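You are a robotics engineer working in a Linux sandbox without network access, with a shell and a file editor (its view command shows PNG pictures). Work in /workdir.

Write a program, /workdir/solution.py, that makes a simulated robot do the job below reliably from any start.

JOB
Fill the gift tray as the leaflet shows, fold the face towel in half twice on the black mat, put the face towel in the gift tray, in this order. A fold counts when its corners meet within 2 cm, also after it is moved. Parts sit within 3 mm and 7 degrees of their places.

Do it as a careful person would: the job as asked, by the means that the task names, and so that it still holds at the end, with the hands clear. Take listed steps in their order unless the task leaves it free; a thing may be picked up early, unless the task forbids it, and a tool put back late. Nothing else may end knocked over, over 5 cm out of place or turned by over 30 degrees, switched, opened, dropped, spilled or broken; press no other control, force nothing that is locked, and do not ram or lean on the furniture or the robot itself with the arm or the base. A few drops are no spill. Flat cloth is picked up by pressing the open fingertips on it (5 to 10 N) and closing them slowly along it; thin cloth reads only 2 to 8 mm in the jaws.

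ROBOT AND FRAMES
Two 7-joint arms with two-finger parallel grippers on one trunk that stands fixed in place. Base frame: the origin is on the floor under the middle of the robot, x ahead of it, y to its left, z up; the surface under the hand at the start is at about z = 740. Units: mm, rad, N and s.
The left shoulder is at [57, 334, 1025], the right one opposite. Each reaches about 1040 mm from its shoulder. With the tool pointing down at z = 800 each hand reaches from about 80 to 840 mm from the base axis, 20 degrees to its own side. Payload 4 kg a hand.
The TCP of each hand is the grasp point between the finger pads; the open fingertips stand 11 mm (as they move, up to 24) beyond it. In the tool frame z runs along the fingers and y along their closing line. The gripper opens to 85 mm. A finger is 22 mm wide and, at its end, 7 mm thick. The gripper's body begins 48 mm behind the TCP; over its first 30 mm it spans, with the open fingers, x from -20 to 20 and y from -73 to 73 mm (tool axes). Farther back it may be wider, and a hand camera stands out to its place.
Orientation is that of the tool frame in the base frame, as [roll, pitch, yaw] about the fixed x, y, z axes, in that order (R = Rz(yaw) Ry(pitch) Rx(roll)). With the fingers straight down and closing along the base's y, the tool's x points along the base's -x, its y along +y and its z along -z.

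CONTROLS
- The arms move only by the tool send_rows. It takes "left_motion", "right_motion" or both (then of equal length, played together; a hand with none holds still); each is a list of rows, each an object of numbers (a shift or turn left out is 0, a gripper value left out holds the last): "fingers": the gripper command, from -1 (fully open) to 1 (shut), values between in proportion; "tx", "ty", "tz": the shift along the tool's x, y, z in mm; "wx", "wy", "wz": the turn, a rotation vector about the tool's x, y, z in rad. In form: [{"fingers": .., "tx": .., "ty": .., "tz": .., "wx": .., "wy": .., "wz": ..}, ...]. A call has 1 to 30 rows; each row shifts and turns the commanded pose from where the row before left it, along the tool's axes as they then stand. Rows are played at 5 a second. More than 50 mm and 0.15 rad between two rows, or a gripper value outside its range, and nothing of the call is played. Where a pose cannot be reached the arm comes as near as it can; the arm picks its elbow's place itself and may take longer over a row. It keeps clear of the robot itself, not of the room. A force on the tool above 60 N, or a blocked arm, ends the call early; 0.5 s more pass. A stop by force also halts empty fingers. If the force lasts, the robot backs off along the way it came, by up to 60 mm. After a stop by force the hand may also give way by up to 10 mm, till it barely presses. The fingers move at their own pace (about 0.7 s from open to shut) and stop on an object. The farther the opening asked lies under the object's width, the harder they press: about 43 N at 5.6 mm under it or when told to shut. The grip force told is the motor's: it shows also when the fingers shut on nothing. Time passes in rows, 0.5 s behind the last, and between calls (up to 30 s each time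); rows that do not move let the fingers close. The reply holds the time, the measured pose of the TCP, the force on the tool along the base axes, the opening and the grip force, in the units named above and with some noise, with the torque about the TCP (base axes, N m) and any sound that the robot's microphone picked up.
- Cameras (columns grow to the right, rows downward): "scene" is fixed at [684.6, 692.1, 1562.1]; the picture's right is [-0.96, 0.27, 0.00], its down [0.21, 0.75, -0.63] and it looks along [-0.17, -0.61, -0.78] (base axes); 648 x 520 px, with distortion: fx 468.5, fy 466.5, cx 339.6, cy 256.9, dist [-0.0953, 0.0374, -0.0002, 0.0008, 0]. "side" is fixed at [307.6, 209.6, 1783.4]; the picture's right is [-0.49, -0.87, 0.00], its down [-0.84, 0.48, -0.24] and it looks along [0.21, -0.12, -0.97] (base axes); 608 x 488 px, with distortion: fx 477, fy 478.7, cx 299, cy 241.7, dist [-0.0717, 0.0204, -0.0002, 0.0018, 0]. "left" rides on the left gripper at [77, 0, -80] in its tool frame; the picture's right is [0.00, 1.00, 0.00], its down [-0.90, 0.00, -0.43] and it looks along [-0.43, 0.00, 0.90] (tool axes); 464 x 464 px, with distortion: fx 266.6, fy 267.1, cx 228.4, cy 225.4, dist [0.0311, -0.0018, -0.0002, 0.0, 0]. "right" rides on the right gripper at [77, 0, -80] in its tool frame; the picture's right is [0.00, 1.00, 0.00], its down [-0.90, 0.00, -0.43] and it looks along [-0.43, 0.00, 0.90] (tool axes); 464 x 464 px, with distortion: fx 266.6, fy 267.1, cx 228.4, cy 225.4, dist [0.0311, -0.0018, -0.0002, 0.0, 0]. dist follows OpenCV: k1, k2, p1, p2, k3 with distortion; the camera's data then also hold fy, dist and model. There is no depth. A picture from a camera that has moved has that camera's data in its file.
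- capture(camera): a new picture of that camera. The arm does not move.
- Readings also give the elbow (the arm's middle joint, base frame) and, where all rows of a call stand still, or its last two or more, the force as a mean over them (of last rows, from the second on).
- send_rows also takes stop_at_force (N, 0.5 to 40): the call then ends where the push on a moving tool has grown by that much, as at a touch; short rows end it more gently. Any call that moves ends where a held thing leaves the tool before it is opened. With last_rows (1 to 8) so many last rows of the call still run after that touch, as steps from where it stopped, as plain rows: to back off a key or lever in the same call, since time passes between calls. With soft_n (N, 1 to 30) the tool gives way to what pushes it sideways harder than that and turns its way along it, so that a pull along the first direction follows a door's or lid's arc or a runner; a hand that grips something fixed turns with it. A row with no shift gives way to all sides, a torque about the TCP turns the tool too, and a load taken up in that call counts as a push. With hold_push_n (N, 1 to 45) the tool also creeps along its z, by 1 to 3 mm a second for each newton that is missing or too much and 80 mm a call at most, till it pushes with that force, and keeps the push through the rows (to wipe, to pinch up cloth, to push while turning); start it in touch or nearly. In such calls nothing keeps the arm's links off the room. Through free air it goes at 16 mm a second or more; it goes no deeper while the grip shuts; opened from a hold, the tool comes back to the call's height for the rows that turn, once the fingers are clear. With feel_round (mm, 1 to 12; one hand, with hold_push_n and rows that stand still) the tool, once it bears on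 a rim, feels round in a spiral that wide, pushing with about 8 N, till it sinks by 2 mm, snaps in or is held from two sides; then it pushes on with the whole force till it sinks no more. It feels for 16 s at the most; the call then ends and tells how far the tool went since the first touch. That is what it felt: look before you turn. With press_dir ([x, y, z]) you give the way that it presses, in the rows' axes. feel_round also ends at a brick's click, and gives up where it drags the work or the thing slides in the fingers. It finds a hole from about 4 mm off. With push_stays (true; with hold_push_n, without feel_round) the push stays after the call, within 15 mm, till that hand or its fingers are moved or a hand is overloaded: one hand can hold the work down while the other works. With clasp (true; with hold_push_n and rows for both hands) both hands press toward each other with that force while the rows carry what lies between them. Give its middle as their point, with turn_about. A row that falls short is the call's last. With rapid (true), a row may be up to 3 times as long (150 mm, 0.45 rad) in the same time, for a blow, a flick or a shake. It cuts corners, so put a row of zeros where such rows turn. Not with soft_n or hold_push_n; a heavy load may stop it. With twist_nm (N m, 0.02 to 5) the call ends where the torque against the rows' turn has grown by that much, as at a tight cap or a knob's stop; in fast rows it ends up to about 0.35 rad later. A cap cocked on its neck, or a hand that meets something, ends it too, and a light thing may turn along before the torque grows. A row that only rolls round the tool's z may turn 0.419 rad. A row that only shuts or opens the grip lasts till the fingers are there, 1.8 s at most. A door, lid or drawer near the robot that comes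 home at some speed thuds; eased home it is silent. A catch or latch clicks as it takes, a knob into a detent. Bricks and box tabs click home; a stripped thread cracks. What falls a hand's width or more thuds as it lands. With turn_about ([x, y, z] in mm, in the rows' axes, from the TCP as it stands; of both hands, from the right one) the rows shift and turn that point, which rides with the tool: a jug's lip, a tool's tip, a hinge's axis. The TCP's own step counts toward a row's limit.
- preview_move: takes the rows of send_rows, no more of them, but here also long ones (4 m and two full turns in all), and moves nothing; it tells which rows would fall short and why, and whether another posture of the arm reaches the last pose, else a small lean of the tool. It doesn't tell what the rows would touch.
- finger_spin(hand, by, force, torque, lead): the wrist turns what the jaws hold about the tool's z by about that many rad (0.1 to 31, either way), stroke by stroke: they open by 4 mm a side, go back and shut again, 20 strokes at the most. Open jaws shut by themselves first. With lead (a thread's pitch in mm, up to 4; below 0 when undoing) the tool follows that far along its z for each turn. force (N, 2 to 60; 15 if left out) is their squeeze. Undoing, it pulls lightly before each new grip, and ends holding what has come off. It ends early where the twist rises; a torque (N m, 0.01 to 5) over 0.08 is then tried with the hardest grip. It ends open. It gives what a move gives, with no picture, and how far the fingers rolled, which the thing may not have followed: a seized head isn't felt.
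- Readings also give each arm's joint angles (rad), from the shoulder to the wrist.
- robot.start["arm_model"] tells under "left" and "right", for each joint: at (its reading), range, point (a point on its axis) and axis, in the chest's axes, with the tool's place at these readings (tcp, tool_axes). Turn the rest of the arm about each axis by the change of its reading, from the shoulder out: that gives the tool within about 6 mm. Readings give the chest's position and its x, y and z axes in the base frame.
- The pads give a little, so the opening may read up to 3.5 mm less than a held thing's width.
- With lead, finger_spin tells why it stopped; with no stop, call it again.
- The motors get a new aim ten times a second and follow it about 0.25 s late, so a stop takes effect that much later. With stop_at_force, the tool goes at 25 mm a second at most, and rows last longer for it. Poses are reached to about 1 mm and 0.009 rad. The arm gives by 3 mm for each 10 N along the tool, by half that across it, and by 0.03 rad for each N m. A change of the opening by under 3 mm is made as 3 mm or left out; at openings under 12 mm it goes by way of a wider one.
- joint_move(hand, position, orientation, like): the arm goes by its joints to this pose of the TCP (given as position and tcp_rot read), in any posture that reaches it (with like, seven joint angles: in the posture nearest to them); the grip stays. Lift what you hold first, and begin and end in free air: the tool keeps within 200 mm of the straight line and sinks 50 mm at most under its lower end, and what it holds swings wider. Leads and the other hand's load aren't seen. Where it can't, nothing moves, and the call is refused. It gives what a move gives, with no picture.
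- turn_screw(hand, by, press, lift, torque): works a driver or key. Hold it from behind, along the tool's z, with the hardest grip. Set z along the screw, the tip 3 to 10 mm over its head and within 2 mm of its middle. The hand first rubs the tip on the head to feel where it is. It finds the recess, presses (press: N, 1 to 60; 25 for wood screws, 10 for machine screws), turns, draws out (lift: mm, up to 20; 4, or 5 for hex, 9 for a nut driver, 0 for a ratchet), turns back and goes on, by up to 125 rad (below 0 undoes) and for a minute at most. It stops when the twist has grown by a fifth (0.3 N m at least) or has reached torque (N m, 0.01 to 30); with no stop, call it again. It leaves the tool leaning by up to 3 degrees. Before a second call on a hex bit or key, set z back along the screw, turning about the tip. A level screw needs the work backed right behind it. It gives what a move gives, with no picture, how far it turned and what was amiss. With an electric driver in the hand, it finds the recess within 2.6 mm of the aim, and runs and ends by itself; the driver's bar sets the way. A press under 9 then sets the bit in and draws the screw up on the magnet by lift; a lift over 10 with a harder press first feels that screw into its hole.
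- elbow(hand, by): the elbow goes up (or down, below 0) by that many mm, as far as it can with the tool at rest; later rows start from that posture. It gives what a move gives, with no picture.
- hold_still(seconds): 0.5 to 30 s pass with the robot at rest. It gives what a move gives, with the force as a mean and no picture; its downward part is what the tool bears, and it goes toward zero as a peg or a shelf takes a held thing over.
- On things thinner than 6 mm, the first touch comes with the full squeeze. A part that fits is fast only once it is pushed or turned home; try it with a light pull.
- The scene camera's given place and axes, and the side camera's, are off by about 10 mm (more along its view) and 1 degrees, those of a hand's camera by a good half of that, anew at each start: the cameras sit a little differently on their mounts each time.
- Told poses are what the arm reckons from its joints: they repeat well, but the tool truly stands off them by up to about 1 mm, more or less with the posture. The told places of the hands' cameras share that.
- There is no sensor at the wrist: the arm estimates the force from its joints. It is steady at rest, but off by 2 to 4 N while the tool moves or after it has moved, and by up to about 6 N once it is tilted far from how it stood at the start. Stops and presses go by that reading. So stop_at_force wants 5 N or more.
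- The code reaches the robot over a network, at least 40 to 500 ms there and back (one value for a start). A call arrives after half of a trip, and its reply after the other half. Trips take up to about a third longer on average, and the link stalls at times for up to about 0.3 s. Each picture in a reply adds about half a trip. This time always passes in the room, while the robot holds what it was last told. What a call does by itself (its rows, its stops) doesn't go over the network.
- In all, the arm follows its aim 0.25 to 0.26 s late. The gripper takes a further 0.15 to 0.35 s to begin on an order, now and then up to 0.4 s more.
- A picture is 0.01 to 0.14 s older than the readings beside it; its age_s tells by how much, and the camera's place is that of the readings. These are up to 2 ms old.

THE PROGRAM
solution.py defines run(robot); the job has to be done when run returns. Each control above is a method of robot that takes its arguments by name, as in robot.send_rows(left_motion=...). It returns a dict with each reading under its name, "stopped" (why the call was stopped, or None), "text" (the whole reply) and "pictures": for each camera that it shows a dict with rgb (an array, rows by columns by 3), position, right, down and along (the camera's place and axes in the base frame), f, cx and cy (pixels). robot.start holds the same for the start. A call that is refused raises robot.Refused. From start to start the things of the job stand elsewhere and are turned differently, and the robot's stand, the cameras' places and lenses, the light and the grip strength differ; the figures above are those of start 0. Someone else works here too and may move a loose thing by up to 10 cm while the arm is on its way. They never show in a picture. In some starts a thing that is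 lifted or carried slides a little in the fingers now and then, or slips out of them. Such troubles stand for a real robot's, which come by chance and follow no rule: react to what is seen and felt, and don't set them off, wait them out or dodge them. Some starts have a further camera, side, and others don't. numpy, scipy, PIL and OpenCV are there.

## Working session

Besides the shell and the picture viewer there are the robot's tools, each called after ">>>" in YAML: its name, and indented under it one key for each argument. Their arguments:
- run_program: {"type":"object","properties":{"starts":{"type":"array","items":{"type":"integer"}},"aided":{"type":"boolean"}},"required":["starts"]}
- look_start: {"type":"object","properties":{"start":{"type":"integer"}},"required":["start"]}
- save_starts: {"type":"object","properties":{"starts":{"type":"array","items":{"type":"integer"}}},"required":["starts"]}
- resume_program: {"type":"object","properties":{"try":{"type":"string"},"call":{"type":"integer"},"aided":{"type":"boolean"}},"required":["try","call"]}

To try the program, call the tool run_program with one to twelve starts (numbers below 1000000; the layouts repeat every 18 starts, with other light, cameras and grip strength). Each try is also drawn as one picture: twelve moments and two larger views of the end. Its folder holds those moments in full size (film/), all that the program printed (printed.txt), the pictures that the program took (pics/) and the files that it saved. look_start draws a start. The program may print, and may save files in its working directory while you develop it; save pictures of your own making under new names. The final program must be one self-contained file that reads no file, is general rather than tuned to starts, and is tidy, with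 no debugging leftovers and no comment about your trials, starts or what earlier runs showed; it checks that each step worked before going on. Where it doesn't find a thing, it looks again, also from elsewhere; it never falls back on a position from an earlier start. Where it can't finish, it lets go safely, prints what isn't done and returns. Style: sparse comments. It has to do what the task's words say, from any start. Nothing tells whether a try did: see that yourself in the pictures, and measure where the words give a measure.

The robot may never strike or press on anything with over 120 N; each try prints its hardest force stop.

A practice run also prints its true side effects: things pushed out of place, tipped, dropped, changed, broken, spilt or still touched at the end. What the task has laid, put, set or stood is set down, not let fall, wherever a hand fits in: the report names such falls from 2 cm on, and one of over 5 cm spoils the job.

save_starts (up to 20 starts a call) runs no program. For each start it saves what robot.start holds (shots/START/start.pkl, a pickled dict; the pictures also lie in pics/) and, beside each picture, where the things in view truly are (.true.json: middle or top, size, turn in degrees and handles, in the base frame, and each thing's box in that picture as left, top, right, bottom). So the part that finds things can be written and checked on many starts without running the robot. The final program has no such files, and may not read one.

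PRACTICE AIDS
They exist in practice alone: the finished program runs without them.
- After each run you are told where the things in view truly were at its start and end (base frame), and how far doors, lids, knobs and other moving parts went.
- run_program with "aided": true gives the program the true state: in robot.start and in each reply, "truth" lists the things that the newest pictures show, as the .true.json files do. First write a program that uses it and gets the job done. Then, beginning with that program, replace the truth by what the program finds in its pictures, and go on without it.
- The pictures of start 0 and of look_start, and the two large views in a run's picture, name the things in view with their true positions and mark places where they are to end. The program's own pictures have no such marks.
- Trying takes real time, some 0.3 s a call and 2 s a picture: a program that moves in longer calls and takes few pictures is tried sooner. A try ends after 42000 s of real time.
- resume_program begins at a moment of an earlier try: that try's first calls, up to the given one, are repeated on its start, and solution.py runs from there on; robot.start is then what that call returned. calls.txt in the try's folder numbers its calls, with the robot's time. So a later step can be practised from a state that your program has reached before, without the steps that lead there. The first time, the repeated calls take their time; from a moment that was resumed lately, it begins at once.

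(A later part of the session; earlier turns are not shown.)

>>> run_program:
  starts: [196,197,198,199,200,201,202,204,207,212,218,219]

```text
start 196: the program ran to its end; ended at 1352 s after 622 calls; force stops 0; side effects: none; picture: runs/052_start196/film.png
truly, at the start (base frame, mm): gift tray middle [570.0, -228.0, 757.0], turned -61.0 degrees; face cream jar middle [594.0, 322.0, 762.0], turned -95.0 degrees; serum bottle middle [511.0, 304.0, 784.0], turned -103.0 degrees; wrapped soap middle [458.0, 260.0, 765.0], turned -87.0 degrees; lip balm middle [831.0, 121.0, 773.0], turned 26.0 degrees; roll-on perfume middle [758.0, 291.0, 780.0], turned -74.0 degrees; face towel middle [516.0, 129.0, 762.0], its own corners [[455.0, 99.0, 745.0], [545.0, 30.0, 748.0], [590.0, 262.0, 744.0], [420.0, 95.0, 784.0]], 31% lying open; black mat top [575.0, 30.0, 742.0], turned 90.0 degrees; gift tray top [542.0, -244.0, 746.0], turned 119.0 degrees; yellow nail polish middle [506.0, -505.0, 774.0], turned -90.0 degrees; lipstick cap middle [440.0, -505.0, 760.0], turned 90.0 degrees; blue nail polish middle [572.0, -505.0, 774.0], turned -90.0 degrees; saddle hook middle [506.0, 435.0, 771.0], turned -90.0 degrees; beige foundation bottle middle [638.0, -505.0, 776.0], turned -90.0 degrees; saddle hook middle [506.0, 480.0, 771.0], turned -90.0 degrees; lipstick cap middle [506.0, -570.0, 760.0], turned 90.0 degrees
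truly, at the end (base frame, mm): gift tray middle [567.0, -229.0, 757.0], turned -60.0 degrees; face cream jar middle [636.0, -113.0, 777.0], turned 61.0 degrees; serum bottle middle [708.0, -236.0, 797.0], turned 44.0 degrees; wrapped soap middle [675.0, -178.0, 779.0], turned 120.0 degrees; lip balm middle [660.0, -152.0, 788.0], turned 176.0 degrees; roll-on perfume middle [690.0, -206.0, 794.0], turned 76.0 degrees; face towel middle [536.0, -244.0, 759.0], its own corners [[431.0, -237.0, 760.0], [435.0, -240.0, 776.0], [437.0, -234.0, 750.0], [434.0, -246.0, 752.0]], 26% lying open; black mat top [575.0, 30.0, 742.0], turned 90.0 degrees; gift tray top [539.0, -245.0, 746.0], turned 120.0 degrees; gift tray leaflet middle [960.0, -87.0, 873.0], turned -90.0 degrees; saddle hook middle [506.0, 480.0, 771.0], turned -90.0 degrees; saddle hook middle [506.0, 525.0, 771.0], turned -90.0 degrees; saddle hook middle [506.0, 435.0, 771.0], turned -90.0 degrees; hook holder middle [527.0, 480.0, 760.0], turned -90.0 degrees; rack post middle [655.0, 455.0, 818.0], turned 90.0 degrees; rack post middle [655.0, 525.0, 818.0], turned 90.0 degrees
face towel: its corners do not meet
Done.

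start 197: the program ran to its end; ended at 1490 s after 669 calls; force stops 0; side effects: none; picture: runs/052_start197/film.png
truly, at the start (base frame, mm): gift tray middle [540.0, -208.0, 756.0], turned 25.0 degrees; face cream jar middle [602.0, 366.0, 762.0], turned -135.0 degrees; serum bottle middle [483.0, 310.0, 784.0], turned -101.0 degrees; wrapped soap middle [344.0, 351.0, 765.0], turned -128.0 degrees; lip balm middle [432.0, 372.0, 773.0], turned -58.0 degrees; roll-on perfume middle [429.0, 331.0, 780.0], turned -93.0 degrees; face towel middle [476.0, 130.0, 760.0], its own corners [[386.0, 110.0, 745.0], [469.0, 24.0, 746.0], [600.0, 224.0, 746.0], [364.0, 168.0, 760.0]], 35% lying open; black mat top [525.0, 80.0, 742.0], turned 90.0 degrees; gift tray top [554.0, -238.0, 746.0], turned -155.0 degrees; saddle hook middle [456.0, 485.0, 771.0], turned -90.0 degrees; rack post middle [605.0, 505.0, 818.0], turned 90.0 degrees; saddle hook middle [456.0, 530.0, 771.0], turned -90.0 degrees; hook holder middle [478.0, 530.0, 760.0], turned -90.0 degrees; rack post middle [605.0, 575.0, 818.0], turned 90.0 degrees; saddle hook middle [456.0, 575.0, 771.0], turned -90.0 degrees
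truly, at the end (base frame, mm): gift tray middle [540.0, -210.0, 756.0], turned 24.0 degrees; face cream jar middle [431.0, -130.0, 776.0], turned 59.0 degrees; serum bottle middle [560.0, -71.0, 799.0], turned 133.0 degrees; wrapped soap middle [499.0, -99.0, 779.0], turned -155.0 degrees; lip balm middle [470.0, -112.0, 788.0], turned 177.0 degrees; roll-on perfume middle [528.0, -85.0, 794.0], turned 142.0 degrees; face towel middle [558.0, -244.0, 758.0], its own corners [[540.0, -343.0, 748.0], [549.0, -345.0, 752.0], [539.0, -345.0, 760.0], [537.0, -344.0, 766.0]], 27% lying open; black mat top [525.0, 80.0, 742.0], turned 90.0 degrees; gift tray top [554.0, -239.0, 746.0], turned -156.0 degrees; saddle hook middle [456.0, 530.0, 771.0], turned -90.0 degrees; saddle hook middle [456.0, 485.0, 771.0], turned -90.0 degrees; saddle hook middle [456.0, 575.0, 771.0], turned -90.0 degrees; rack post middle [605.0, 505.0, 818.0], turned 90.0 degrees; hook holder middle [478.0, 530.0, 760.0], turned -90.0 degrees; rack post middle [605.0, 575.0, 818.0], turned 90.0 degrees; blue nail polish middle [522.0, -455.0, 774.0], turned -90.0 degrees
face cream jar: it slipped out of the fingers
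face towel: its corners do not meet
face towel: its corners do not meet
Done.

start 198: the program ran to its end; ended at 1492 s after 594 calls; force stops 0; side effects: none; picture: runs/052_start198/film.png
truly, at the start (base frame, mm): gift tray middle [574.0, -136.0, 757.0], turned -176.0 degrees; face cream jar middle [689.0, 401.0, 762.0], turned -8.0 degrees; serum bottle middle [845.0, 312.0, 784.0], turned 141.0 degrees; wrapped soap middle [485.0, 378.0, 765.0], turned -40.0 degrees; lip balm middle [420.0, 386.0, 773.0], turned 75.0 degrees; roll-on perfume middle [835.0, 421.0, 780.0], turned -174.0 degrees; face towel middle [643.0, 217.0, 760.0], its own corners [[579.0, 208.0, 745.0], [629.0, 109.0, 747.0], [777.0, 289.0, 743.0], [528.0, 328.0, 745.0]], 41% lying open; black mat top [575.0, 130.0, 742.0], turned 90.0 degrees; gift tray top [571.0, -104.0, 747.0], turned 4.0 degrees; saddle hook middle [506.0, 535.0, 771.0], turned -90.0 degrees; saddle hook middle [506.0, 580.0, 771.0], turned -90.0 degrees; hook holder middle [527.0, 580.0, 760.0], turned -90.0 degrees; rack post middle [655.0, 555.0, 818.0], turned 90.0 degrees; saddle hook middle [506.0, 625.0, 771.0], turned -90.0 degrees
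truly, at the end (base frame, mm): gift tray middle [573.0, -134.0, 757.0], turned -176.0 degrees; face cream jar middle [648.0, -248.0, 774.0], turned -154.0 degrees; serum bottle middle [507.0, -258.0, 796.0], turned -56.0 degrees; wrapped soap middle [573.0, -253.0, 777.0], turned -175.0 degrees; lip balm middle [604.0, -250.0, 786.0], turned -68.0 degrees; roll-on perfume middle [542.0, -255.0, 792.0], turned 39.0 degrees; face towel middle [569.0, -102.0, 759.0], its own corners [[613.0, -16.0, 755.0], [608.0, -10.0, 751.0], [615.0, -20.0, 777.0], [616.0, -9.0, 757.0]], 26% lying open; black mat top [575.0, 130.0, 742.0], turned 90.0 degrees; gift tray top [571.0, -102.0, 747.0], turned 4.0 degrees; blue nail polish middle [572.0, -405.0, 774.0], turned -90.0 degrees; beige foundation bottle middle [638.0, -405.0, 776.0], turned -90.0 degrees; yellow nail polish middle [506.0, -405.0, 774.0], turned -90.0 degrees; cream foundation bottle middle [704.0, -405.0, 776.0], turned -90.0 degrees; teal nail polish middle [572.0, -470.0, 774.0], turned -90.0 degrees; green nail polish middle [638.0, -470.0, 774.0], turned -90.0 degrees; lipstick cap middle [440.0, -405.0, 760.0], turned 90.0 degrees
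serum bottle: it slipped out of the fingers
Done.

start 199: the program ran to its end; ended at 1692 s after 707 calls; force stops 0; side effects: none; picture: runs/052_start199/film.png
truly, at the start (base frame, mm): gift tray middle [627.0, -392.0, 755.0], turned -93.0 degrees; face cream jar middle [612.0, 232.0, 762.0], turned -157.0 degrees; serum bottle middle [798.0, 262.0, 784.0], turned -156.0 degrees; wrapped soap middle [728.0, 224.0, 765.0], turned 98.0 degrees; lip balm middle [519.0, 206.0, 773.0], turned -70.0 degrees; roll-on perfume middle [757.0, 167.0, 780.0], turned -138.0 degrees; face towel middle [545.0, 12.0, 760.0], its own corners [[479.0, -6.0, 745.0], [544.0, -93.0, 747.0], [674.0, 88.0, 747.0], [426.0, 71.0, 747.0]], 36% lying open; black mat top [575.0, -20.0, 742.0], turned 90.0 degrees; gift tray top [594.0, -390.0, 745.0], turned 87.0 degrees; hook rack sign middle [495.0, 675.0, 766.0], turned -90.0 degrees; notched bar middle [430.0, 675.0, 749.0], turned -90.0 degrees; saddle hook middle [506.0, 475.0, 771.0], turned -90.0 degrees; saddle hook middle [506.0, 430.0, 771.0], turned -90.0 degrees; hook rack base middle [615.0, 675.0, 751.0], turned -90.0 degrees; rack post middle [655.0, 475.0, 818.0], turned 90.0 degrees; hook holder middle [527.0, 430.0, 760.0], turned -90.0 degrees
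truly, at the end (base frame, mm): gift tray middle [622.0, -391.0, 755.0], turned -92.0 degrees; face cream jar middle [743.0, -329.0, 774.0], turned -25.0 degrees; serum bottle middle [737.0, -471.0, 796.0], turned -27.0 degrees; wrapped soap middle [740.0, -404.0, 777.0], turned -92.0 degrees; lip balm middle [742.0, -374.0, 785.0], turned 50.0 degrees; roll-on perfume middle [739.0, -436.0, 792.0], turned -14.0 degrees; face towel middle [585.0, -388.0, 759.0], its own corners [[507.0, -329.0, 764.0], [506.0, -334.0, 782.0], [504.0, -324.0, 748.0], [509.0, -330.0, 754.0]], 24% lying open; black mat top [575.0, -20.0, 742.0], turned 90.0 degrees; gift tray top [590.0, -390.0, 745.0], turned 88.0 degrees; cream foundation bottle middle [704.0, -555.0, 776.0], turned -90.0 degrees; brown foundation bottle middle [704.0, -620.0, 776.0], turned -90.0 degrees; beige foundation bottle middle [638.0, -555.0, 776.0], turned -90.0 degrees; green nail polish middle [638.0, -620.0, 774.0], turned -90.0 degrees; lipstick cap middle [704.0, -685.0, 760.0], turned 90.0 degrees; blue nail polish middle [572.0, -555.0, 774.0], turned -90.0 degrees; orange lipstick middle [638.0, -685.0, 772.0], turned -90.0 degrees
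face towel: its corners do not meet
face towel: its corners do not meet
Done.

start 200: the program ran to its end; ended at 1825 s after 786 calls; force stops 0; side effects: none; picture: runs/052_start200/film.png
truly, at the start (base frame, mm): gift tray middle [440.0, -274.0, 757.0], turned -68.0 degrees; face cream jar middle [258.0, 226.0, 762.0], turned 107.0 degrees; serum bottle middle [610.0, 88.0, 784.0], turned 80.0 degrees; wrapped soap middle [486.0, 246.0, 765.0], turned -91.0 degrees; lip balm middle [695.0, 143.0, 773.0], turned -59.0 degrees; roll-on perfume middle [684.0, 216.0, 780.0], turned -34.0 degrees; face towel middle [419.0, 46.0, 761.0], its own corners [[342.0, 9.0, 745.0], [441.0, -55.0, 748.0], [524.0, 168.0, 746.0], [299.0, 73.0, 745.0]], 36% lying open; black mat top [425.0, -20.0, 742.0], turned 90.0 degrees; gift tray top [410.0, -286.0, 746.0], turned 112.0 degrees; rack post middle [505.0, 405.0, 818.0], turned 90.0 degrees; saddle hook middle [356.0, 385.0, 771.0], turned -90.0 degrees; rack post middle [505.0, 475.0, 818.0], turned 90.0 degrees; saddle hook middle [356.0, 430.0, 771.0], turned -90.0 degrees; hook holder middle [377.0, 430.0, 760.0], turned -90.0 degrees; beige foundation bottle middle [488.0, -555.0, 776.0], turned -90.0 degrees; cream foundation bottle middle [554.0, -555.0, 776.0], turned -90.0 degrees
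truly, at the end (base frame, mm): gift tray middle [436.0, -275.0, 757.0], turned -68.0 degrees; face cream jar middle [520.0, -168.0, 777.0], turned -141.0 degrees; serum bottle middle [574.0, -300.0, 797.0], turned -138.0 degrees; wrapped soap middle [549.0, -238.0, 779.0], turned 113.0 degrees; lip balm middle [536.0, -209.0, 788.0], turned 61.0 degrees; roll-on perfume middle [560.0, -267.0, 794.0], turned 85.0 degrees; face towel middle [408.0, -288.0, 759.0], its own corners [[313.0, -259.0, 770.0], [307.0, -263.0, 760.0], [307.0, -272.0, 754.0], [311.0, -261.0, 751.0]], 26% lying open; black mat top [425.0, -20.0, 742.0], turned 90.0 degrees; gift tray top [406.0, -287.0, 746.0], turned 112.0 degrees; gift tray leaflet middle [768.0, -112.0, 873.0], turned -94.0 degrees; saddle hook middle [356.0, 430.0, 771.0], turned -90.0 degrees; saddle hook middle [356.0, 385.0, 771.0], turned -90.0 degrees; saddle hook middle [356.0, 475.0, 771.0], turned -90.0 degrees; rack post middle [505.0, 405.0, 818.0], turned 90.0 degrees; hook holder middle [377.0, 430.0, 760.0], turned -90.0 degrees; rack post middle [505.0, 475.0, 818.0], turned 90.0 degrees
face towel: its corners do not meet
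face towel: its corners do not meet
Done.

start 201: the program ran to its end; ended at 1274 s after 569 calls; force stops 0; side effects: none; picture: runs/052_start201/film.png
truly, at the start (base frame, mm): gift tray middle [522.0, -100.0, 757.0], turned 176.0 degrees; face cream jar middle [550.0, 367.0, 762.0], turned 24.0 degrees; serum bottle middle [709.0, 164.0, 784.0], turned -111.0 degrees; wrapped soap middle [411.0, 393.0, 765.0], turned -135.0 degrees; lip balm middle [492.0, 439.0, 773.0], turned 109.0 degrees; roll-on perfume middle [660.0, 388.0, 780.0], turned -154.0 degrees; face towel middle [542.0, 227.0, 764.0], its own corners [[480.0, 209.0, 745.0], [559.0, 126.0, 747.0], [629.0, 344.0, 746.0], [463.0, 192.0, 790.0]], 30% lying open; black mat top [525.0, 130.0, 742.0], turned 90.0 degrees; gift tray top [524.0, -67.0, 747.0], turned -4.0 degrees; saddle hook middle [456.0, 535.0, 771.0], turned -90.0 degrees; yellow nail polish middle [456.0, -405.0, 774.0], turned -90.0 degrees; lipstick cap middle [390.0, -405.0, 760.0], turned 90.0 degrees; blue nail polish middle [522.0, -405.0, 774.0], turned -90.0 degrees; rack post middle [605.0, 555.0, 818.0], turned 90.0 degrees; beige foundation bottle middle [588.0, -405.0, 776.0], turned -90.0 degrees; saddle hook middle [456.0, 580.0, 771.0], turned -90.0 degrees
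truly, at the end (base frame, mm): gift tray middle [522.0, -100.0, 757.0], turned 177.0 degrees; face cream jar middle [583.0, -222.0, 774.0], turned 36.0 degrees; serum bottle middle [442.0, -216.0, 796.0], turned -99.0 degrees; wrapped soap middle [508.0, -218.0, 777.0], turned 177.0 degrees; lip balm middle [539.0, -220.0, 786.0], turned 121.0 degrees; roll-on perfume middle [477.0, -217.0, 792.0], turned -142.0 degrees; face towel middle [525.0, -70.0, 760.0], its own corners [[583.0, 5.0, 778.0], [586.0, 16.0, 759.0], [580.0, 7.0, 758.0], [584.0, 4.0, 752.0]], 25% lying open; black mat top [525.0, 130.0, 742.0], turned 90.0 degrees; gift tray top [523.0, -68.0, 747.0], turned -3.0 degrees; blue nail polish middle [522.0, -405.0, 774.0], turned -90.0 degrees; yellow nail polish middle [456.0, -405.0, 774.0], turned -90.0 degrees; beige foundation bottle middle [588.0, -405.0, 776.0], turned -90.0 degrees; lipstick cap middle [390.0, -405.0, 760.0], turned 90.0 degrees; cream foundation bottle middle [654.0, -405.0, 776.0], turned -90.0 degrees; teal nail polish middle [522.0, -470.0, 774.0], turned -90.0 degrees; lipstick cap middle [456.0, -470.0, 760.0], turned 90.0 degrees
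face towel: its corners do not meet
Done.

start 202: the program ran to its end; ended at 837 s after 379 calls; force stops 0; side effects: none; picture: runs/052_start202/film.png
truly, at the start (base frame, mm): gift tray middle [593.0, -261.0, 755.0], turned 86.0 degrees; face cream jar middle [729.0, 394.0, 762.0], turned -72.0 degrees; serum bottle middle [526.0, 377.0, 784.0], turned -140.0 degrees; wrapped soap middle [459.0, 387.0, 765.0], turned -97.0 degrees; lip balm middle [574.0, 370.0, 773.0], turned 128.0 degrees; roll-on perfume middle [619.0, 383.0, 780.0], turned -17.0 degrees; face towel middle [605.0, 156.0, 762.0], its own corners [[529.0, 155.0, 745.0], [593.0, 57.0, 747.0], [725.0, 237.0, 745.0], [512.0, 150.0, 764.0]], 30% lying open; black mat top [575.0, 130.0, 742.0], turned 90.0 degrees; gift tray top [625.0, -263.0, 745.0], turned -94.0 degrees; yellow nail polish middle [506.0, -405.0, 774.0], turned -90.0 degrees; blue nail polish middle [572.0, -405.0, 774.0], turned -90.0 degrees; lipstick cap middle [440.0, -405.0, 760.0], turned 90.0 degrees; beige foundation bottle middle [638.0, -405.0, 776.0], turned -90.0 degrees; lipstick cap middle [506.0, -470.0, 760.0], turned 90.0 degrees; teal nail polish middle [572.0, -470.0, 774.0], turned -90.0 degrees; lipstick cap middle [440.0, -470.0, 760.0], turned 90.0 degrees
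truly, at the end (base frame, mm): gift tray middle [593.0, -261.0, 755.0], turned 86.0 degrees; face cream jar middle [472.0, -320.0, 774.0], turned -135.0 degrees; serum bottle middle [481.0, -179.0, 796.0], turned 157.0 degrees; wrapped soap middle [476.0, -246.0, 777.0], turned -94.0 degrees; lip balm middle [474.0, -276.0, 785.0], turned 66.0 degrees; roll-on perfume middle [478.0, -214.0, 792.0], turned -82.0 degrees; face towel middle [622.0, -262.0, 758.0], its own corners [[704.0, -319.0, 760.0], [705.0, -316.0, 777.0], [684.0, -311.0, 756.0], [704.0, -314.0, 748.0]], 26% lying open; black mat top [575.0, 130.0, 742.0], turned 90.0 degrees; gift tray top [626.0, -263.0, 745.0], turned -94.0 degrees; yellow nail polish middle [506.0, -405.0, 774.0], turned -90.0 degrees; blue nail polish middle [572.0, -405.0, 774.0], turned -90.0 degrees; lipstick cap middle [440.0, -405.0, 760.0], turned 90.0 degrees; beige foundation bottle middle [638.0, -405.0, 776.0], turned -90.0 degrees; lipstick cap middle [506.0, -470.0, 760.0], turned 90.0 degrees; teal nail polish middle [572.0, -470.0, 774.0], turned -90.0 degrees; cream foundation bottle middle [704.0, -405.0, 776.0], turned -90.0 degrees
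Done.

start 204: the program ran to its end; ended at 2713 s after 1204 calls; force stops 0; side effects: none; picture: runs/052_start204/film.png
truly, at the start (base frame, mm): gift tray middle [542.0, -226.0, 756.0], turned 79.0 degrees; face cream jar middle [562.0, 367.0, 762.0], turned -72.0 degrees; serum bottle middle [466.0, 363.0, 784.0], turned 45.0 degrees; wrapped soap middle [412.0, 354.0, 765.0], turned -11.0 degrees; lip balm middle [621.0, 310.0, 773.0], turned -20.0 degrees; roll-on perfume middle [675.0, 378.0, 780.0], turned -180.0 degrees; face towel middle [520.0, 81.0, 761.0], its own corners [[448.0, 63.0, 745.0], [521.0, -24.0, 748.0], [649.0, 166.0, 746.0], [408.0, 129.0, 762.0]], 35% lying open; black mat top [525.0, 80.0, 742.0], turned 90.0 degrees; gift tray top [574.0, -232.0, 746.0], turned -101.0 degrees; saddle hook middle [456.0, 485.0, 771.0], turned -90.0 degrees; rack post middle [605.0, 505.0, 818.0], turned 90.0 degrees; saddle hook middle [456.0, 530.0, 771.0], turned -90.0 degrees; hook holder middle [478.0, 530.0, 760.0], turned -90.0 degrees; saddle hook middle [456.0, 575.0, 771.0], turned -90.0 degrees; rack post middle [605.0, 575.0, 818.0], turned 90.0 degrees
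truly, at the end (base frame, mm): gift tray middle [550.0, -228.0, 756.0], turned 79.0 degrees; face cream jar middle [421.0, -271.0, 774.0], turned -158.0 degrees; serum bottle middle [449.0, -132.0, 798.0], turned -25.0 degrees; wrapped soap middle [435.0, -197.0, 778.0], turned -102.0 degrees; lip balm middle [429.0, -228.0, 786.0], turned -91.0 degrees; roll-on perfume middle [442.0, -166.0, 794.0], turned 110.0 degrees; face towel middle [582.0, -237.0, 759.0], its own corners [[648.0, -303.0, 771.0], [657.0, -311.0, 758.0], [649.0, -306.0, 757.0], [651.0, -313.0, 750.0]], 26% lying open; black mat top [525.0, 80.0, 742.0], turned 90.0 degrees; gift tray top [582.0, -234.0, 746.0], turned -101.0 degrees; saddle hook middle [456.0, 485.0, 771.0], turned -90.0 degrees; saddle hook middle [456.0, 530.0, 771.0], turned -90.0 degrees; blue nail polish middle [522.0, -455.0, 774.0], turned -90.0 degrees; yellow nail polish middle [456.0, -455.0, 774.0], turned -90.0 degrees; saddle hook middle [456.0, 575.0, 771.0], turned -90.0 degrees; beige foundation bottle middle [588.0, -455.0, 776.0], turned -90.0 degrees; rack post middle [605.0, 505.0, 818.0], turned 90.0 degrees
face towel: its corners do not meet
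face towel: the fingers did not get hold of the towel
face towel: its corners do not meet
face towel: the fingers did not get hold of the towel
face towel: its corners do not meet
face towel: its corners do not meet
face towel: its corners do not meet
face towel: its corners do not meet
Done.

start 207: the program ran to its end; ended at 2401 s after 1002 calls; force stops 0; side effects: none; picture: runs/052_start207/film.png
truly, at the start (base frame, mm): gift tray middle [443.0, -302.0, 755.0], turned 87.0 degrees; face cream jar middle [435.0, 269.0, 762.0], turned 122.0 degrees; serum bottle middle [241.0, 321.0, 784.0], turned -170.0 degrees; wrapped soap middle [234.0, 43.0, 765.0], turned -174.0 degrees; lip balm middle [339.0, 305.0, 773.0], turned -172.0 degrees; roll-on perfume middle [586.0, 323.0, 780.0], turned -89.0 degrees; face towel middle [431.0, 105.0, 762.0], its own corners [[367.0, 90.0, 745.0], [440.0, 3.0, 748.0], [531.0, 211.0, 746.0], [350.0, 79.0, 782.0]], 30% lying open; black mat top [425.0, 30.0, 742.0], turned 90.0 degrees; gift tray top [476.0, -303.0, 745.0], turned -93.0 degrees; rack post middle [505.0, 455.0, 818.0], turned 90.0 degrees; gift tray leaflet middle [762.0, -69.0, 873.0], turned -86.0 degrees; beige foundation bottle middle [488.0, -505.0, 776.0], turned -90.0 degrees; saddle hook middle [356.0, 435.0, 771.0], turned -90.0 degrees; cream foundation bottle middle [554.0, -505.0, 776.0], turned -90.0 degrees; blue nail polish middle [422.0, -505.0, 774.0], turned -90.0 degrees; yellow nail polish middle [356.0, -505.0, 774.0], turned -90.0 degrees
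truly, at the end (base frame, mm): gift tray middle [444.0, -302.0, 755.0], turned 87.0 degrees; face cream jar middle [322.0, -364.0, 774.0], turned 59.0 degrees; serum bottle middle [329.0, -222.0, 796.0], turned 126.0 degrees; wrapped soap middle [326.0, -288.0, 777.0], turned 87.0 degrees; lip balm middle [324.0, -319.0, 785.0], turned 125.0 degrees; roll-on perfume middle [327.0, -256.0, 792.0], turned -152.0 degrees; face towel middle [475.0, -309.0, 758.0], its own corners [[554.0, -359.0, 767.0], [561.0, -366.0, 759.0], [560.0, -364.0, 753.0], [557.0, -365.0, 748.0]], 26% lying open; black mat top [425.0, 30.0, 742.0], turned 90.0 degrees; gift tray top [476.0, -303.0, 745.0], turned -93.0 degrees; yellow nail polish middle [356.0, -505.0, 774.0], turned -90.0 degrees; blue nail polish middle [422.0, -505.0, 774.0], turned -90.0 degrees; lipstick cap middle [290.0, -505.0, 760.0], turned 90.0 degrees; beige foundation bottle middle [488.0, -505.0, 776.0], turned -90.0 degrees; saddle hook middle [356.0, 435.0, 771.0], turned -90.0 degrees; saddle hook middle [356.0, 480.0, 771.0], turned -90.0 degrees; rack post middle [505.0, 455.0, 818.0], turned 90.0 degrees
face towel: its corners do not meet
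face towel: its corners do not meet
face towel: its corners do not meet
Done.

start 212: the program ran to its end; ended at 904 s after 412 calls; force stops 0; side effects: none; picture: runs/052_start212/film.png
truly, at the start (base frame, mm): gift tray middle [454.0, -187.0, 757.0], turned 143.0 degrees; face cream jar middle [773.0, 271.0, 762.0], turned -3.0 degrees; serum bottle middle [651.0, 351.0, 784.0], turned 66.0 degrees; wrapped soap middle [514.0, 362.0, 765.0], turned -25.0 degrees; lip balm middle [437.0, 340.0, 773.0], turned 6.0 degrees; roll-on perfume middle [282.0, 352.0, 780.0], turned -56.0 degrees; face towel middle [431.0, 173.0, 763.0], its own corners [[375.0, 150.0, 745.0], [455.0, 72.0, 747.0], [509.0, 297.0, 746.0], [366.0, 129.0, 769.0]], 30% lying open; black mat top [425.0, 80.0, 742.0], turned 90.0 degrees; gift tray top [474.0, -161.0, 747.0], turned -37.0 degrees; rack post middle [505.0, 505.0, 818.0], turned 90.0 degrees; rack post middle [505.0, 575.0, 818.0], turned 90.0 degrees; saddle hook middle [356.0, 485.0, 771.0], turned -90.0 degrees; saddle hook middle [356.0, 530.0, 771.0], turned -90.0 degrees; hook holder middle [378.0, 530.0, 760.0], turned -90.0 degrees; saddle hook middle [356.0, 575.0, 771.0], turned -90.0 degrees; gift tray leaflet middle [754.0, -19.0, 873.0], turned -86.0 degrees
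truly, at the end (base frame, mm): gift tray middle [455.0, -186.0, 757.0], turned 143.0 degrees; face cream jar middle [437.0, -321.0, 774.0], turned 4.0 degrees; serum bottle middle [323.0, -236.0, 797.0], turned 44.0 degrees; wrapped soap middle [377.0, -276.0, 778.0], turned -38.0 degrees; lip balm middle [401.0, -294.0, 786.0], turned -24.0 degrees; roll-on perfume middle [352.0, -257.0, 793.0], turned -73.0 degrees; face towel middle [474.0, -157.0, 759.0], its own corners [[569.0, -120.0, 763.0], [561.0, -115.0, 773.0], [569.0, -122.0, 752.0], [567.0, -115.0, 755.0]], 26% lying open; black mat top [425.0, 80.0, 742.0], turned 90.0 degrees; gift tray top [474.0, -160.0, 747.0], turned -37.0 degrees; yellow nail polish middle [356.0, -455.0, 774.0], turned -90.0 degrees; lipstick cap middle [290.0, -455.0, 760.0], turned 90.0 degrees; blue nail polish middle [422.0, -455.0, 774.0], turned -90.0 degrees; beige foundation bottle middle [488.0, -455.0, 776.0], turned -90.0 degrees; lipstick cap middle [356.0, -520.0, 760.0], turned 90.0 degrees; lipstick cap middle [290.0, -520.0, 760.0], turned 90.0 degrees; teal nail polish middle [422.0, -520.0, 774.0], turned -90.0 degrees
face cream jar: it slipped out of the fingers
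face cream jar: it slipped out of the fingers
Done.

start 218: the program ran to its end; ended at 680 s after 325 calls; force stops 0; side effects: none; picture: runs/052_start218/film.png
truly, at the start (base frame, mm): gift tray middle [440.0, -274.0, 757.0], turned -68.0 degrees; face cream jar middle [258.0, 226.0, 762.0], turned 107.0 degrees; serum bottle middle [610.0, 88.0, 784.0], turned 80.0 degrees; wrapped soap middle [486.0, 246.0, 765.0], turned -91.0 degrees; lip balm middle [695.0, 143.0, 773.0], turned -59.0 degrees; roll-on perfume middle [684.0, 216.0, 780.0], turned -34.0 degrees; face towel middle [419.0, 46.0, 761.0], its own corners [[342.0, 9.0, 745.0], [441.0, -55.0, 748.0], [524.0, 168.0, 746.0], [299.0, 73.0, 745.0]], 36% lying open; black mat top [425.0, -20.0, 742.0], turned 90.0 degrees; gift tray top [410.0, -286.0, 746.0], turned 112.0 degrees; rack post middle [505.0, 405.0, 818.0], turned 90.0 degrees; saddle hook middle [356.0, 385.0, 771.0], turned -90.0 degrees; gift tray leaflet middle [768.0, -112.0, 873.0], turned -94.0 degrees; beige foundation bottle middle [488.0, -555.0, 776.0], turned -90.0 degrees; blue nail polish middle [422.0, -555.0, 774.0], turned -90.0 degrees; cream foundation bottle middle [554.0, -555.0, 776.0], turned -90.0 degrees; saddle hook middle [356.0, 430.0, 771.0], turned -90.0 degrees
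truly, at the end (base frame, mm): gift tray middle [439.0, -275.0, 757.0], turned -68.0 degrees; face cream jar middle [523.0, -168.0, 777.0], turned -141.0 degrees; serum bottle middle [577.0, -299.0, 797.0], turned -138.0 degrees; wrapped soap middle [551.0, -237.0, 779.0], turned 113.0 degrees; lip balm middle [539.0, -208.0, 788.0], turned 61.0 degrees; roll-on perfume middle [563.0, -267.0, 794.0], turned 85.0 degrees; face towel middle [405.0, -288.0, 759.0], its own corners [[307.0, -267.0, 750.0], [305.0, -277.0, 753.0], [303.0, -269.0, 761.0], [306.0, -271.0, 769.0]], 26% lying open; black mat top [425.0, -20.0, 742.0], turned 90.0 degrees; gift tray top [409.0, -287.0, 746.0], turned 112.0 degrees; gift tray leaflet middle [768.0, -112.0, 873.0], turned -94.0 degrees; saddle hook middle [356.0, 430.0, 771.0], turned -90.0 degrees; saddle hook middle [356.0, 385.0, 771.0], turned -90.0 degrees; saddle hook middle [356.0, 475.0, 771.0], turned -90.0 degrees; rack post middle [505.0, 405.0, 818.0], turned 90.0 degrees; hook holder middle [377.0, 430.0, 760.0], turned -90.0 degrees; rack post middle [505.0, 475.0, 818.0], turned 90.0 degrees
Done.

start 219: the program ran to its end; ended at 1360 s after 563 calls; force stops 0; side effects: none; picture: runs/052_start219/film.png
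truly, at the start (base frame, mm): gift tray middle [522.0, -100.0, 757.0], turned 176.0 degrees; face cream jar middle [550.0, 367.0, 762.0], turned 24.0 degrees; serum bottle middle [709.0, 164.0, 784.0], turned -111.0 degrees; wrapped soap middle [411.0, 393.0, 765.0], turned -135.0 degrees; lip balm middle [492.0, 439.0, 773.0], turned 109.0 degrees; roll-on perfume middle [660.0, 388.0, 780.0], turned -154.0 degrees; face towel middle [542.0, 227.0, 764.0], its own corners [[480.0, 209.0, 745.0], [559.0, 126.0, 747.0], [629.0, 344.0, 746.0], [463.0, 192.0, 790.0]], 30% lying open; black mat top [525.0, 130.0, 742.0], turned 90.0 degrees; gift tray top [524.0, -67.0, 747.0], turned -4.0 degrees; saddle hook middle [456.0, 535.0, 771.0], turned -90.0 degrees; rack post middle [605.0, 555.0, 818.0], turned 90.0 degrees; saddle hook middle [456.0, 580.0, 771.0], turned -90.0 degrees; yellow nail polish middle [456.0, -405.0, 774.0], turned -90.0 degrees; lipstick cap middle [390.0, -405.0, 760.0], turned 90.0 degrees; blue nail polish middle [522.0, -405.0, 774.0], turned -90.0 degrees; hook holder middle [477.0, 580.0, 760.0], turned -90.0 degrees
truly, at the end (base frame, mm): gift tray middle [522.0, -99.0, 757.0], turned 177.0 degrees; face cream jar middle [582.0, -221.0, 774.0], turned 36.0 degrees; serum bottle middle [439.0, -213.0, 797.0], turned -103.0 degrees; wrapped soap middle [506.0, -217.0, 777.0], turned 177.0 degrees; lip balm middle [537.0, -219.0, 786.0], turned 121.0 degrees; roll-on perfume middle [475.0, -215.0, 792.0], turned -146.0 degrees; face towel middle [526.0, -68.0, 761.0], its own corners [[577.0, -21.0, 751.0], [579.0, 9.0, 751.0], [585.0, 10.0, 762.0], [582.0, 14.0, 776.0]], 24% lying open; black mat top [525.0, 130.0, 742.0],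 turned 90.0 degrees; gift tray top [524.0, -66.0, 747.0], turned -3.0 degrees; blue nail polish middle [522.0, -405.0, 774.0], turned -90.0 degrees; yellow nail polish middle [456.0, -405.0, 774.0], turned -90.0 degrees; beige foundation bottle middle [588.0, -405.0, 776.0], turned -90.0 degrees; lipstick cap middle [390.0, -405.0, 760.0], turned 90.0 degrees; cream foundation bottle middle [654.0, -405.0, 776.0], turned -90.0 degrees; lipstick cap middle [456.0, -470.0, 760.0], turned 90.0 degrees; saddle hook middle [456.0, 625.0, 771.0], turned -90.0 degrees
face towel: its corners do not meet
Done.
```

```bash
cd /workdir && ls && ls dev src && wc -l src/* && cat dev/t_peep.py && cat dev/lab.py
```

```text
dev
keep
pics
runs
shots
solution.py
src
start0
view
dev:
base.py
car.py
cyc.py
debug.py
ed.py
exp.py
folds.py
lab.py
lint.py
mk.sh
sheet.py
state.py
state2.py
summ.py
t_at.py
t_bay.py
t_bot.py
t_cal.py
t_cal2.py
t_close.py
t_col.py
t_cr.py
t_crop.py
t_draw.py
t_drop.py
t_e.py
t_ear.py
t_fin.py
t_find.py
t_flip.py
t_ft.py
t_grip.py
t_h.py
t_hang.py
t_hue.py
t_kink.py
t_lab.py
t_last.py
t_lay.py
t_lb.py
t_mat.py
t_mock.py
t_ov.py
t_peep.py
t_raw.py
t_s.py
t_s58.py
t_see.py
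t_seg.py
t_ser.py
t_ser2.py
t_ser3.py
t_ser4.py
t_side.py
t_spot.py
t_st.py
t_stack.py
t_stack2.py
t_tail.py
t_top.py
t_tr2.py
t_tray.py
t_tw.py
t_unroll.py
t_wb.py
t_wr.py
t_zoom.py
vis.py
x_bay.py
x_c2.py
x_c3.py
x_carry.py
x_cycle.py
x_drop.py
x_fill.py
x_flip.py
x_nofold.py
x_pat.py
x_pinch.py
x_state.py
x_t1.py
x_t2.py
x_t3.py
x_t4.py
x_t5.py

src:
a_head.py
b_view.py
c_things.py
d_hands.py
e_room.py
f_fill.py
g_cloth.py
h_towel.py
i_fold.py
z_run.py
   168 src/a_head.py
   207 src/b_view.py
   291 src/c_things.py
   214 src/d_hands.py
   283 src/e_room.py
   390 src/f_fill.py
   163 src/g_cloth.py
   383 src/h_towel.py
   205 src/i_fold.py
    17 src/z_run.py
  2321 total
exec(open('/workdir/dev/lab.py').read())
C={184:(707,-325),186:(650,-300),187:(590,-406),190:(545,-104),195:(580,-282),193:(526,-20)}
ims=[]
for s,c in C.items():
    fs=sorted(glob.glob(f'/workdir/runs/048_start{s}/pics/*.png'),key=lambda f:int(os.path.basename(f).split('_')[0]))[-5:-3]
    for f in fs:
        v=View(pic(f),np.zeros(6),85.); u=v.project(flat(c,760)[None])[0]
        ims.append(tag(cv2.resize(cv2.getRectSubPix(cv2.imread(f),(180,180),(float(u[0]),float(u[1]))),(340,340),interpolation=cv2.INTER_CUBIC),str(s)))
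sheet(ims,4)
import glob,json,os,pickle,sys,time
from itertools import combinations
for _f in sorted(glob.glob('/workdir/src/*.py')): exec(open(_f).read())
exec(open('/workdir/dev/debug.py').read()); _D['offline']=True; print=_print
np.set_printoptions(precision=2,suppress=True,linewidth=200)
def pic(f):
    p=json.load(open(f[:-4]+'.json')); p['rgb']=cv2.imread(f)[...,::-1].copy(); return p
def views(run,side,mount,sel=None,**k):
    fs=[f for f in sorted(glob.glob(f'{run}/pics/*_{side}.png')) if not os.path.basename(f).startswith('000')]
    return [View(pic(f),mount,**k) for f in (fs if sel is None else [fs[i] for i in sel])]
def bgr(v): return (np.clip(v.rgb[...,::-1],0,1)*255).astype(np.uint8)
def sheet(ims,cols,name='a'):
    h=max(i.shape[0] for i in ims); w=max(i.shape[1] for i in ims)
    ims=[cv2.copyMakeBorder(i if i.ndim==3 else cv2.cvtColor(i,8),0,h-i.shape[0],0,w-i.shape[1],0) for i in ims]
    while len(ims)%cols: ims.append(np.zeros_like(ims[0]))
    cv2.imwrite(f'/workdir/view/{name}.png',np.vstack([np.hstack(ims[i:i+cols]) for i in range(0,len(ims),cols)]))
def true_tray(T):
    t=T['gift tray']; c=np.array(t['centre']); y=np.deg2rad(t['yaw'])+PI/2
    if heading(y)@(c[:2]-T['gift tray_top']['top'][:2])<0: y+=PI
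    return pose(c[:2],c[2]+15,y)
def shots(run):
    S=[json.loads(l) for l in open(glob.glob(f'/workdir/runs/{run}')[0]+'/shots.jsonl')]
    d=glob.glob(f'/workdir/runs/{run}')[0]
    fs=[f for f in sorted(glob.glob(d+'/pics/*.png'),key=lambda f:int(os.path.basename(f).split('_')[0])) if not os.path.basename(f).startswith('000')]
    fs=fs[-len(S):]
    for s,f in zip(S,fs): s['file']=f; s['hand']=np.array(s['hand'])
    return S
_G={}
def gain_of(s):
    d=os.path.dirname(s['file']); k=(d,s['side'])
    if k not in _G:
        fs=sorted((f for f in glob.glob(f"{d}/*_{s['side']}.png") if not os.path.basename(f).startswith('000')),key=lambda f:int(os.path.basename(f).split('_')[0]))
        _G[k]=white_balance(View(pic(fs[0]),np.zeros(6),85.0)) if s['side']!='scene' else 1.0
    return _G[k]
def view_of(s,mount=None): return View(pic(s['file']),np.array(s['mount']) if mount is None else mount,s['width'],gain_of(s))
def rot(im): return cv2.rotate(im,cv2.ROTATE_180)
def tag(im,t): cv2.putText(im,t,(3,14),0,0.5,(0,0,255),1,cv2.LINE_AA); return im
def draw_outline(v,o,truth=None,size=464):
    k=size/464; im=cv2.resize(rot(bgr(v)),(size,size),interpolation=cv2.INTER_AREA)
    P=lambda xy,z=CLOTH_Z: np.round((463-v.project(flat(xy,z)))*k).astype(int)
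    if o is not None:
      for p,s in zip(P(o.points[::2]),o.seen[::2]): cv2.circle(im,tuple(p),0,(0,160,0) if s else (255,0,255),-1)
      for c in o.corners():
        if c.flaw<9:
            p=P(c.place); cv2.line(im,tuple(p),tuple(P(c.place+c.inward*21)),(255,0,0),1); cv2.putText(im,f'{c.flaw:.1f}',tuple(p+[4,-4]),0,0.42,(255,255,0),1,cv2.LINE_AA)
    if truth and 'face towel' in truth:
        for i,c in enumerate(truth['face towel']['own_corners']):
            p=P(np.array(c[:2]),c[2]); cv2.circle(im,tuple(p),3,(0,0,255),1); cv2.putText(im,'ABCD'[i],tuple(p+[-12,12]),0,0.4,(0,0,255),1,cv2.LINE_AA)
    return im
```

```bash
cd /workdir && cat src/g_cloth.py
```

```text
# ---------------------------------------------------------------- the towel in pictures

TOWEL_SHORT, TOWEL_LONG = 250.0, 350.0
CLOTH_Z = 746.0


@dataclass(frozen=True)
class Corner:
    place: np.ndarray
    inward: np.ndarray
    flaw: float     # 0 for a sharp right angle with straight sides, over 4 for a poor one
    angle: float = PI / 2
    held_by: str = None


def towel_image(view):
    """0 to 1: how much of each pixel is towel."""
    yellow, chroma = view.tint(*TOWEL_TINT), view.sat * view.val
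    usual = np.median(chroma[yellow > 0.9]) if (yellow > 0.9).any() else 1.0
    not_wood = band(1 - view.rgb[..., 2] / (view.rgb[..., 1] + 1e-3), 0.32, 9, 0.06)
    return band(view.hue, *TOWEL_TINT[:2], 4) * np.minimum(chroma / min(0.8 * usual, 0.3), not_wood)


class Outline:
    """The towel's outline on the plane at z, counterclockwise, a point to every 2 mm."""

    def __init__(self, view, centre, z=CLOTH_Z):
        self.view, self.z = view, z
        grid = Grid(np.subtract(centre, 400), np.add(centre, 400), 1.6)
        towel, seen = grid.plan([view], towel_image, z)
        contours = cv2.findContours((towel > 0.5).astype(np.uint8), cv2.RETR_EXTERNAL, cv2.CHAIN_APPROX_NONE)[0]
        cells = max(contours, key=cv2.contourArea, default=np.zeros((1, 1, 2), np.int32))
        self.area = cv2.contourArea(cells) * grid.cell ** 2
        if self.area < 2500:
            raise Unseen("it is not to be seen")
        cells = cells[::-1 if cv2.contourArea(cells, True) < 0 else 1, 0]
        ring = gaussian_filter1d(grid.low + cells * grid.cell, 1.2, axis=0, mode="wrap")
        run = np.r_[0, np.cumsum(norm(np.diff(ring, axis=0)))]
        self.points = np.stack([np.interp(np.arange(0, run[-1], 2.0), run, column) for column in ring.T], -1)
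        seen = cv2.erode(seen.astype(np.uint8), np.ones((5, 5)))
        self.seen = sample(seen.astype(np.float32), grid.cells(self.points)) > 0.99
        self.centre = self.points.mean(0)

    def corners(self):
        points, count = self.points, len(self.points)
        back, ahead = (unit(np.roll(points, shift, 0) - points) for shift in (9, -9))
        sharpness = np.where(np.sum(across(ahead) * back, 1) > 0, np.sum(back * ahead, 1), -1)
        found = []
        for i in np.flatnonzero((sharpness == maximum_filter1d(sharpness, 17, mode="wrap")) & (sharpness > -0.75)):
            arms = [(i + sense * np.arange(4, 21)) % count for sense in (-1, 1)]
            if not self.seen[i]:
                continue
            middles = [points[arm].mean(0) for arm in arms]
            ways = [unit(points[arm[9:]].mean(0) - points[arm[:8]].mean(0)) for arm in arms]
            bent = sum(np.std(points[arm] @ across(way)) for arm, way in zip(arms, ways))
            angle = np.arccos(np.clip(ways[0] @ ways[1], -1, 1))
            normals = across(np.array(ways))
            meet = np.linalg.lstsq(normals, np.sum(normals * middles, 1), rcond=0.1)[0]
            blunt = norm(meet - points[i])
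            inward = unit(middles[0] + middles[1] - 2 * points[i]) if blunt > 6 else unit(ways[0] + ways[1])
            found.append(Corner(meet if blunt < 6 else points[i] - inward, inward,
                                abs(angle - PI / 2) / 0.17 + bent / 0.7 + max(blunt - 2, 0) / 1.5, angle))
        return sorted(found, key=lambda corner: corner.flaw)

    def corner_near(self, xy, within):
        near = [corner for corner in self.corners() if norm(corner.place - xy) < within]
        return min(near, key=lambda corner: corner.flaw + norm(corner.place - xy) * 4 / within, default=None)

    def edge_share(self, start, end):
        """How much of the way between two places runs along an edge of the cloth that is in view."""
        way = unit(end - start)
        along, aside = np.arange(40, norm(end - start) - 40, 3.0), np.arange(-16, 16.1, 1.0)
        uv = self.view.project(flat(start + along[:, None, None] * way + aside[:, None] * across(way), self.z + 3))
        shade = gaussian_filter1d(np.log(sample(self.view.rgb, uv).sum(-1) + 0.1), 1.5, axis=0)
        slope = np.abs(shade[:, 3:] - shade[:, :-3])
        seen = sample(self.view.clear, uv).min(1) > 0.99
        total = 0 * slope[0]
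        for row in np.minimum(slope[seen] / 0.1, 1):
            total = np.maximum(total, maximum_filter1d(total, 3) - 0.3) + row
        return total.max() / max(seen.sum(), 40)

    def box(self):
        """The four corners of the smallest rectangle round it: near right, far right, far left, near left."""
        corners = cv2.boxPoints(cv2.minAreaRect(self.points.astype(np.float32))).astype(float)
        return corners[np.argsort(angle_of(corners - corners.mean(0)))]

    def axes(self):
        """The directions of its box, away from the robot and to the left, and its size along them."""
        box = self.box()
        sides = np.array([box[1] - box[0], box[3] - box[0]])
        return unit(sides), norm(sides)

    def reach(self, origin, way, within=12.0):
        """How far the cloth reaches from a place in a direction; NaN if its edge there is not in view."""
        offsets = self.points[self.seen] - origin
        ahead = offsets[np.abs(offsets @ across(way)) < within] @ way
        ahead = ahead[ahead > max(ahead.max(initial=0) - 8, 10)]
        return np.median(ahead) if len(ahead) > 3 else np.nan

    def width(self, origin, way):
        return self.reach(origin, way) + self.reach(origin, -way)

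    def square_corner(self, near, ways):
        """Where two edges meet near a place, given the directions in which they face."""
        inside = near - 36 * np.sum(ways, 0)
        misses = np.nan_to_num([self.reach(inside, way, 14) - 36 for way in ways])
        return near + (misses * (np.abs(misses) < 25)) @ np.array(ways)

    def stack(self, *ways):
        """The corner from which the edges run in about those directions."""
        axes, box = self.axes()[0], self.box()
        ways = np.array([max([*axes, *-axes], key=np.asarray(way).dot) for way in ways])
        return Stack(self.square_corner(box[np.argmin(box @ ways.sum(0))], -ways), ways)


class Stack:
    """The layers' corners near a place, from which `ways` run along the towel's end and its open side."""

    def __init__(self, place, ways):
        self.place, self.ways, self.grid = place, ways, Grid((-22, -22), (86, 86), 1.0)
        self.xy = place + self.grid.xy @ ways

    def plan(self, view, z):
        """On the plane at z: the shading, where towel is seen, and where the view is clear."""
        uv = view.project(flat(self.xy, z))
        red, green, blue = np.moveaxis(sample(view.rgb, uv), -1, 0)
        clear = sample(view.clear, uv) > 0.99
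        yellow = cv2.GaussianBlur((2 * green - red - blue) / (green + 0.02), (0, 0), 1)
        towel = clear & (yellow > 0.66 * np.median(yellow[clear & (self.grid.xy.min(-1) > 15)]))
        return np.log(np.maximum(green - blue / 2, 0) + 0.05), towel.astype(np.uint8), clear.astype(np.uint8)

    def cover(self, views, z):
        """The patch of the plane at z that all the views show as towel."""
        _, towel, clear = np.sum([self.plan(view, z) for view in views], 0)
        cover = cv2.morphologyEx((towel >= np.maximum(clear, 1)).astype(np.uint8), cv2.MORPH_OPEN, np.ones((3, 3)))
        patches = cv2.connectedComponents(cover)[1]
        return patches == np.bincount(patches[cover > 0]).argmax()

    def tips(self, views, z):
        cover = self.cover(views, z)
        return self.xy[cover][np.argmin(self.grid.xy[cover] @ [(1, 0.5), (0.5, 1)], 0)]

    def corners(self, view, z):
        """The corners in a view from above: places from which two steps in the shading run."""
        shade, towel, clear = self.plan(view, z)
        valid = cv2.erode(clear, np.ones((15, 15))) * cv2.dilate(towel, np.ones((5, 5)))
        detail = cv2.GaussianBlur(shade, (0, 0), 0.8) - cv2.GaussianBlur(shade, (0, 0), 3)
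        rise = np.stack(np.gradient(detail)[::-1], -1) * valid[..., None]

        def step(way, inward):
            steps = np.clip(rise @ inward / 0.015, -1, 1).astype(np.float32)
            return np.mean([sample(steps, self.grid.cells(self.grid.xy + run * way)) for run in range(2, 22)], 0)

        arms = [np.max([step(way, sense * across(way)) for way in heading(angle + np.linspace(-0.4, 0.4, 11))], 0)
                for angle, sense in ((0, 1), (PI / 2, -1))]
        score = cv2.GaussianBlur(np.minimum(*arms), (0, 0), 1)
        self.score = score  #D
        peaks = (score == cv2.dilate(score, np.ones((5, 5)))) & (score > 0.7 * score.max())
        cover = self.cover([view], z)
        jutting = (cover * valid > 0) & (cv2.GaussianBlur(cover.astype(np.float32), (0, 0), 2.5) < 0.46)
        return np.vstack([self.xy[peaks | (jutting & (self.grid.xy.max(-1) < 45))], self.tips([view], z)])
```

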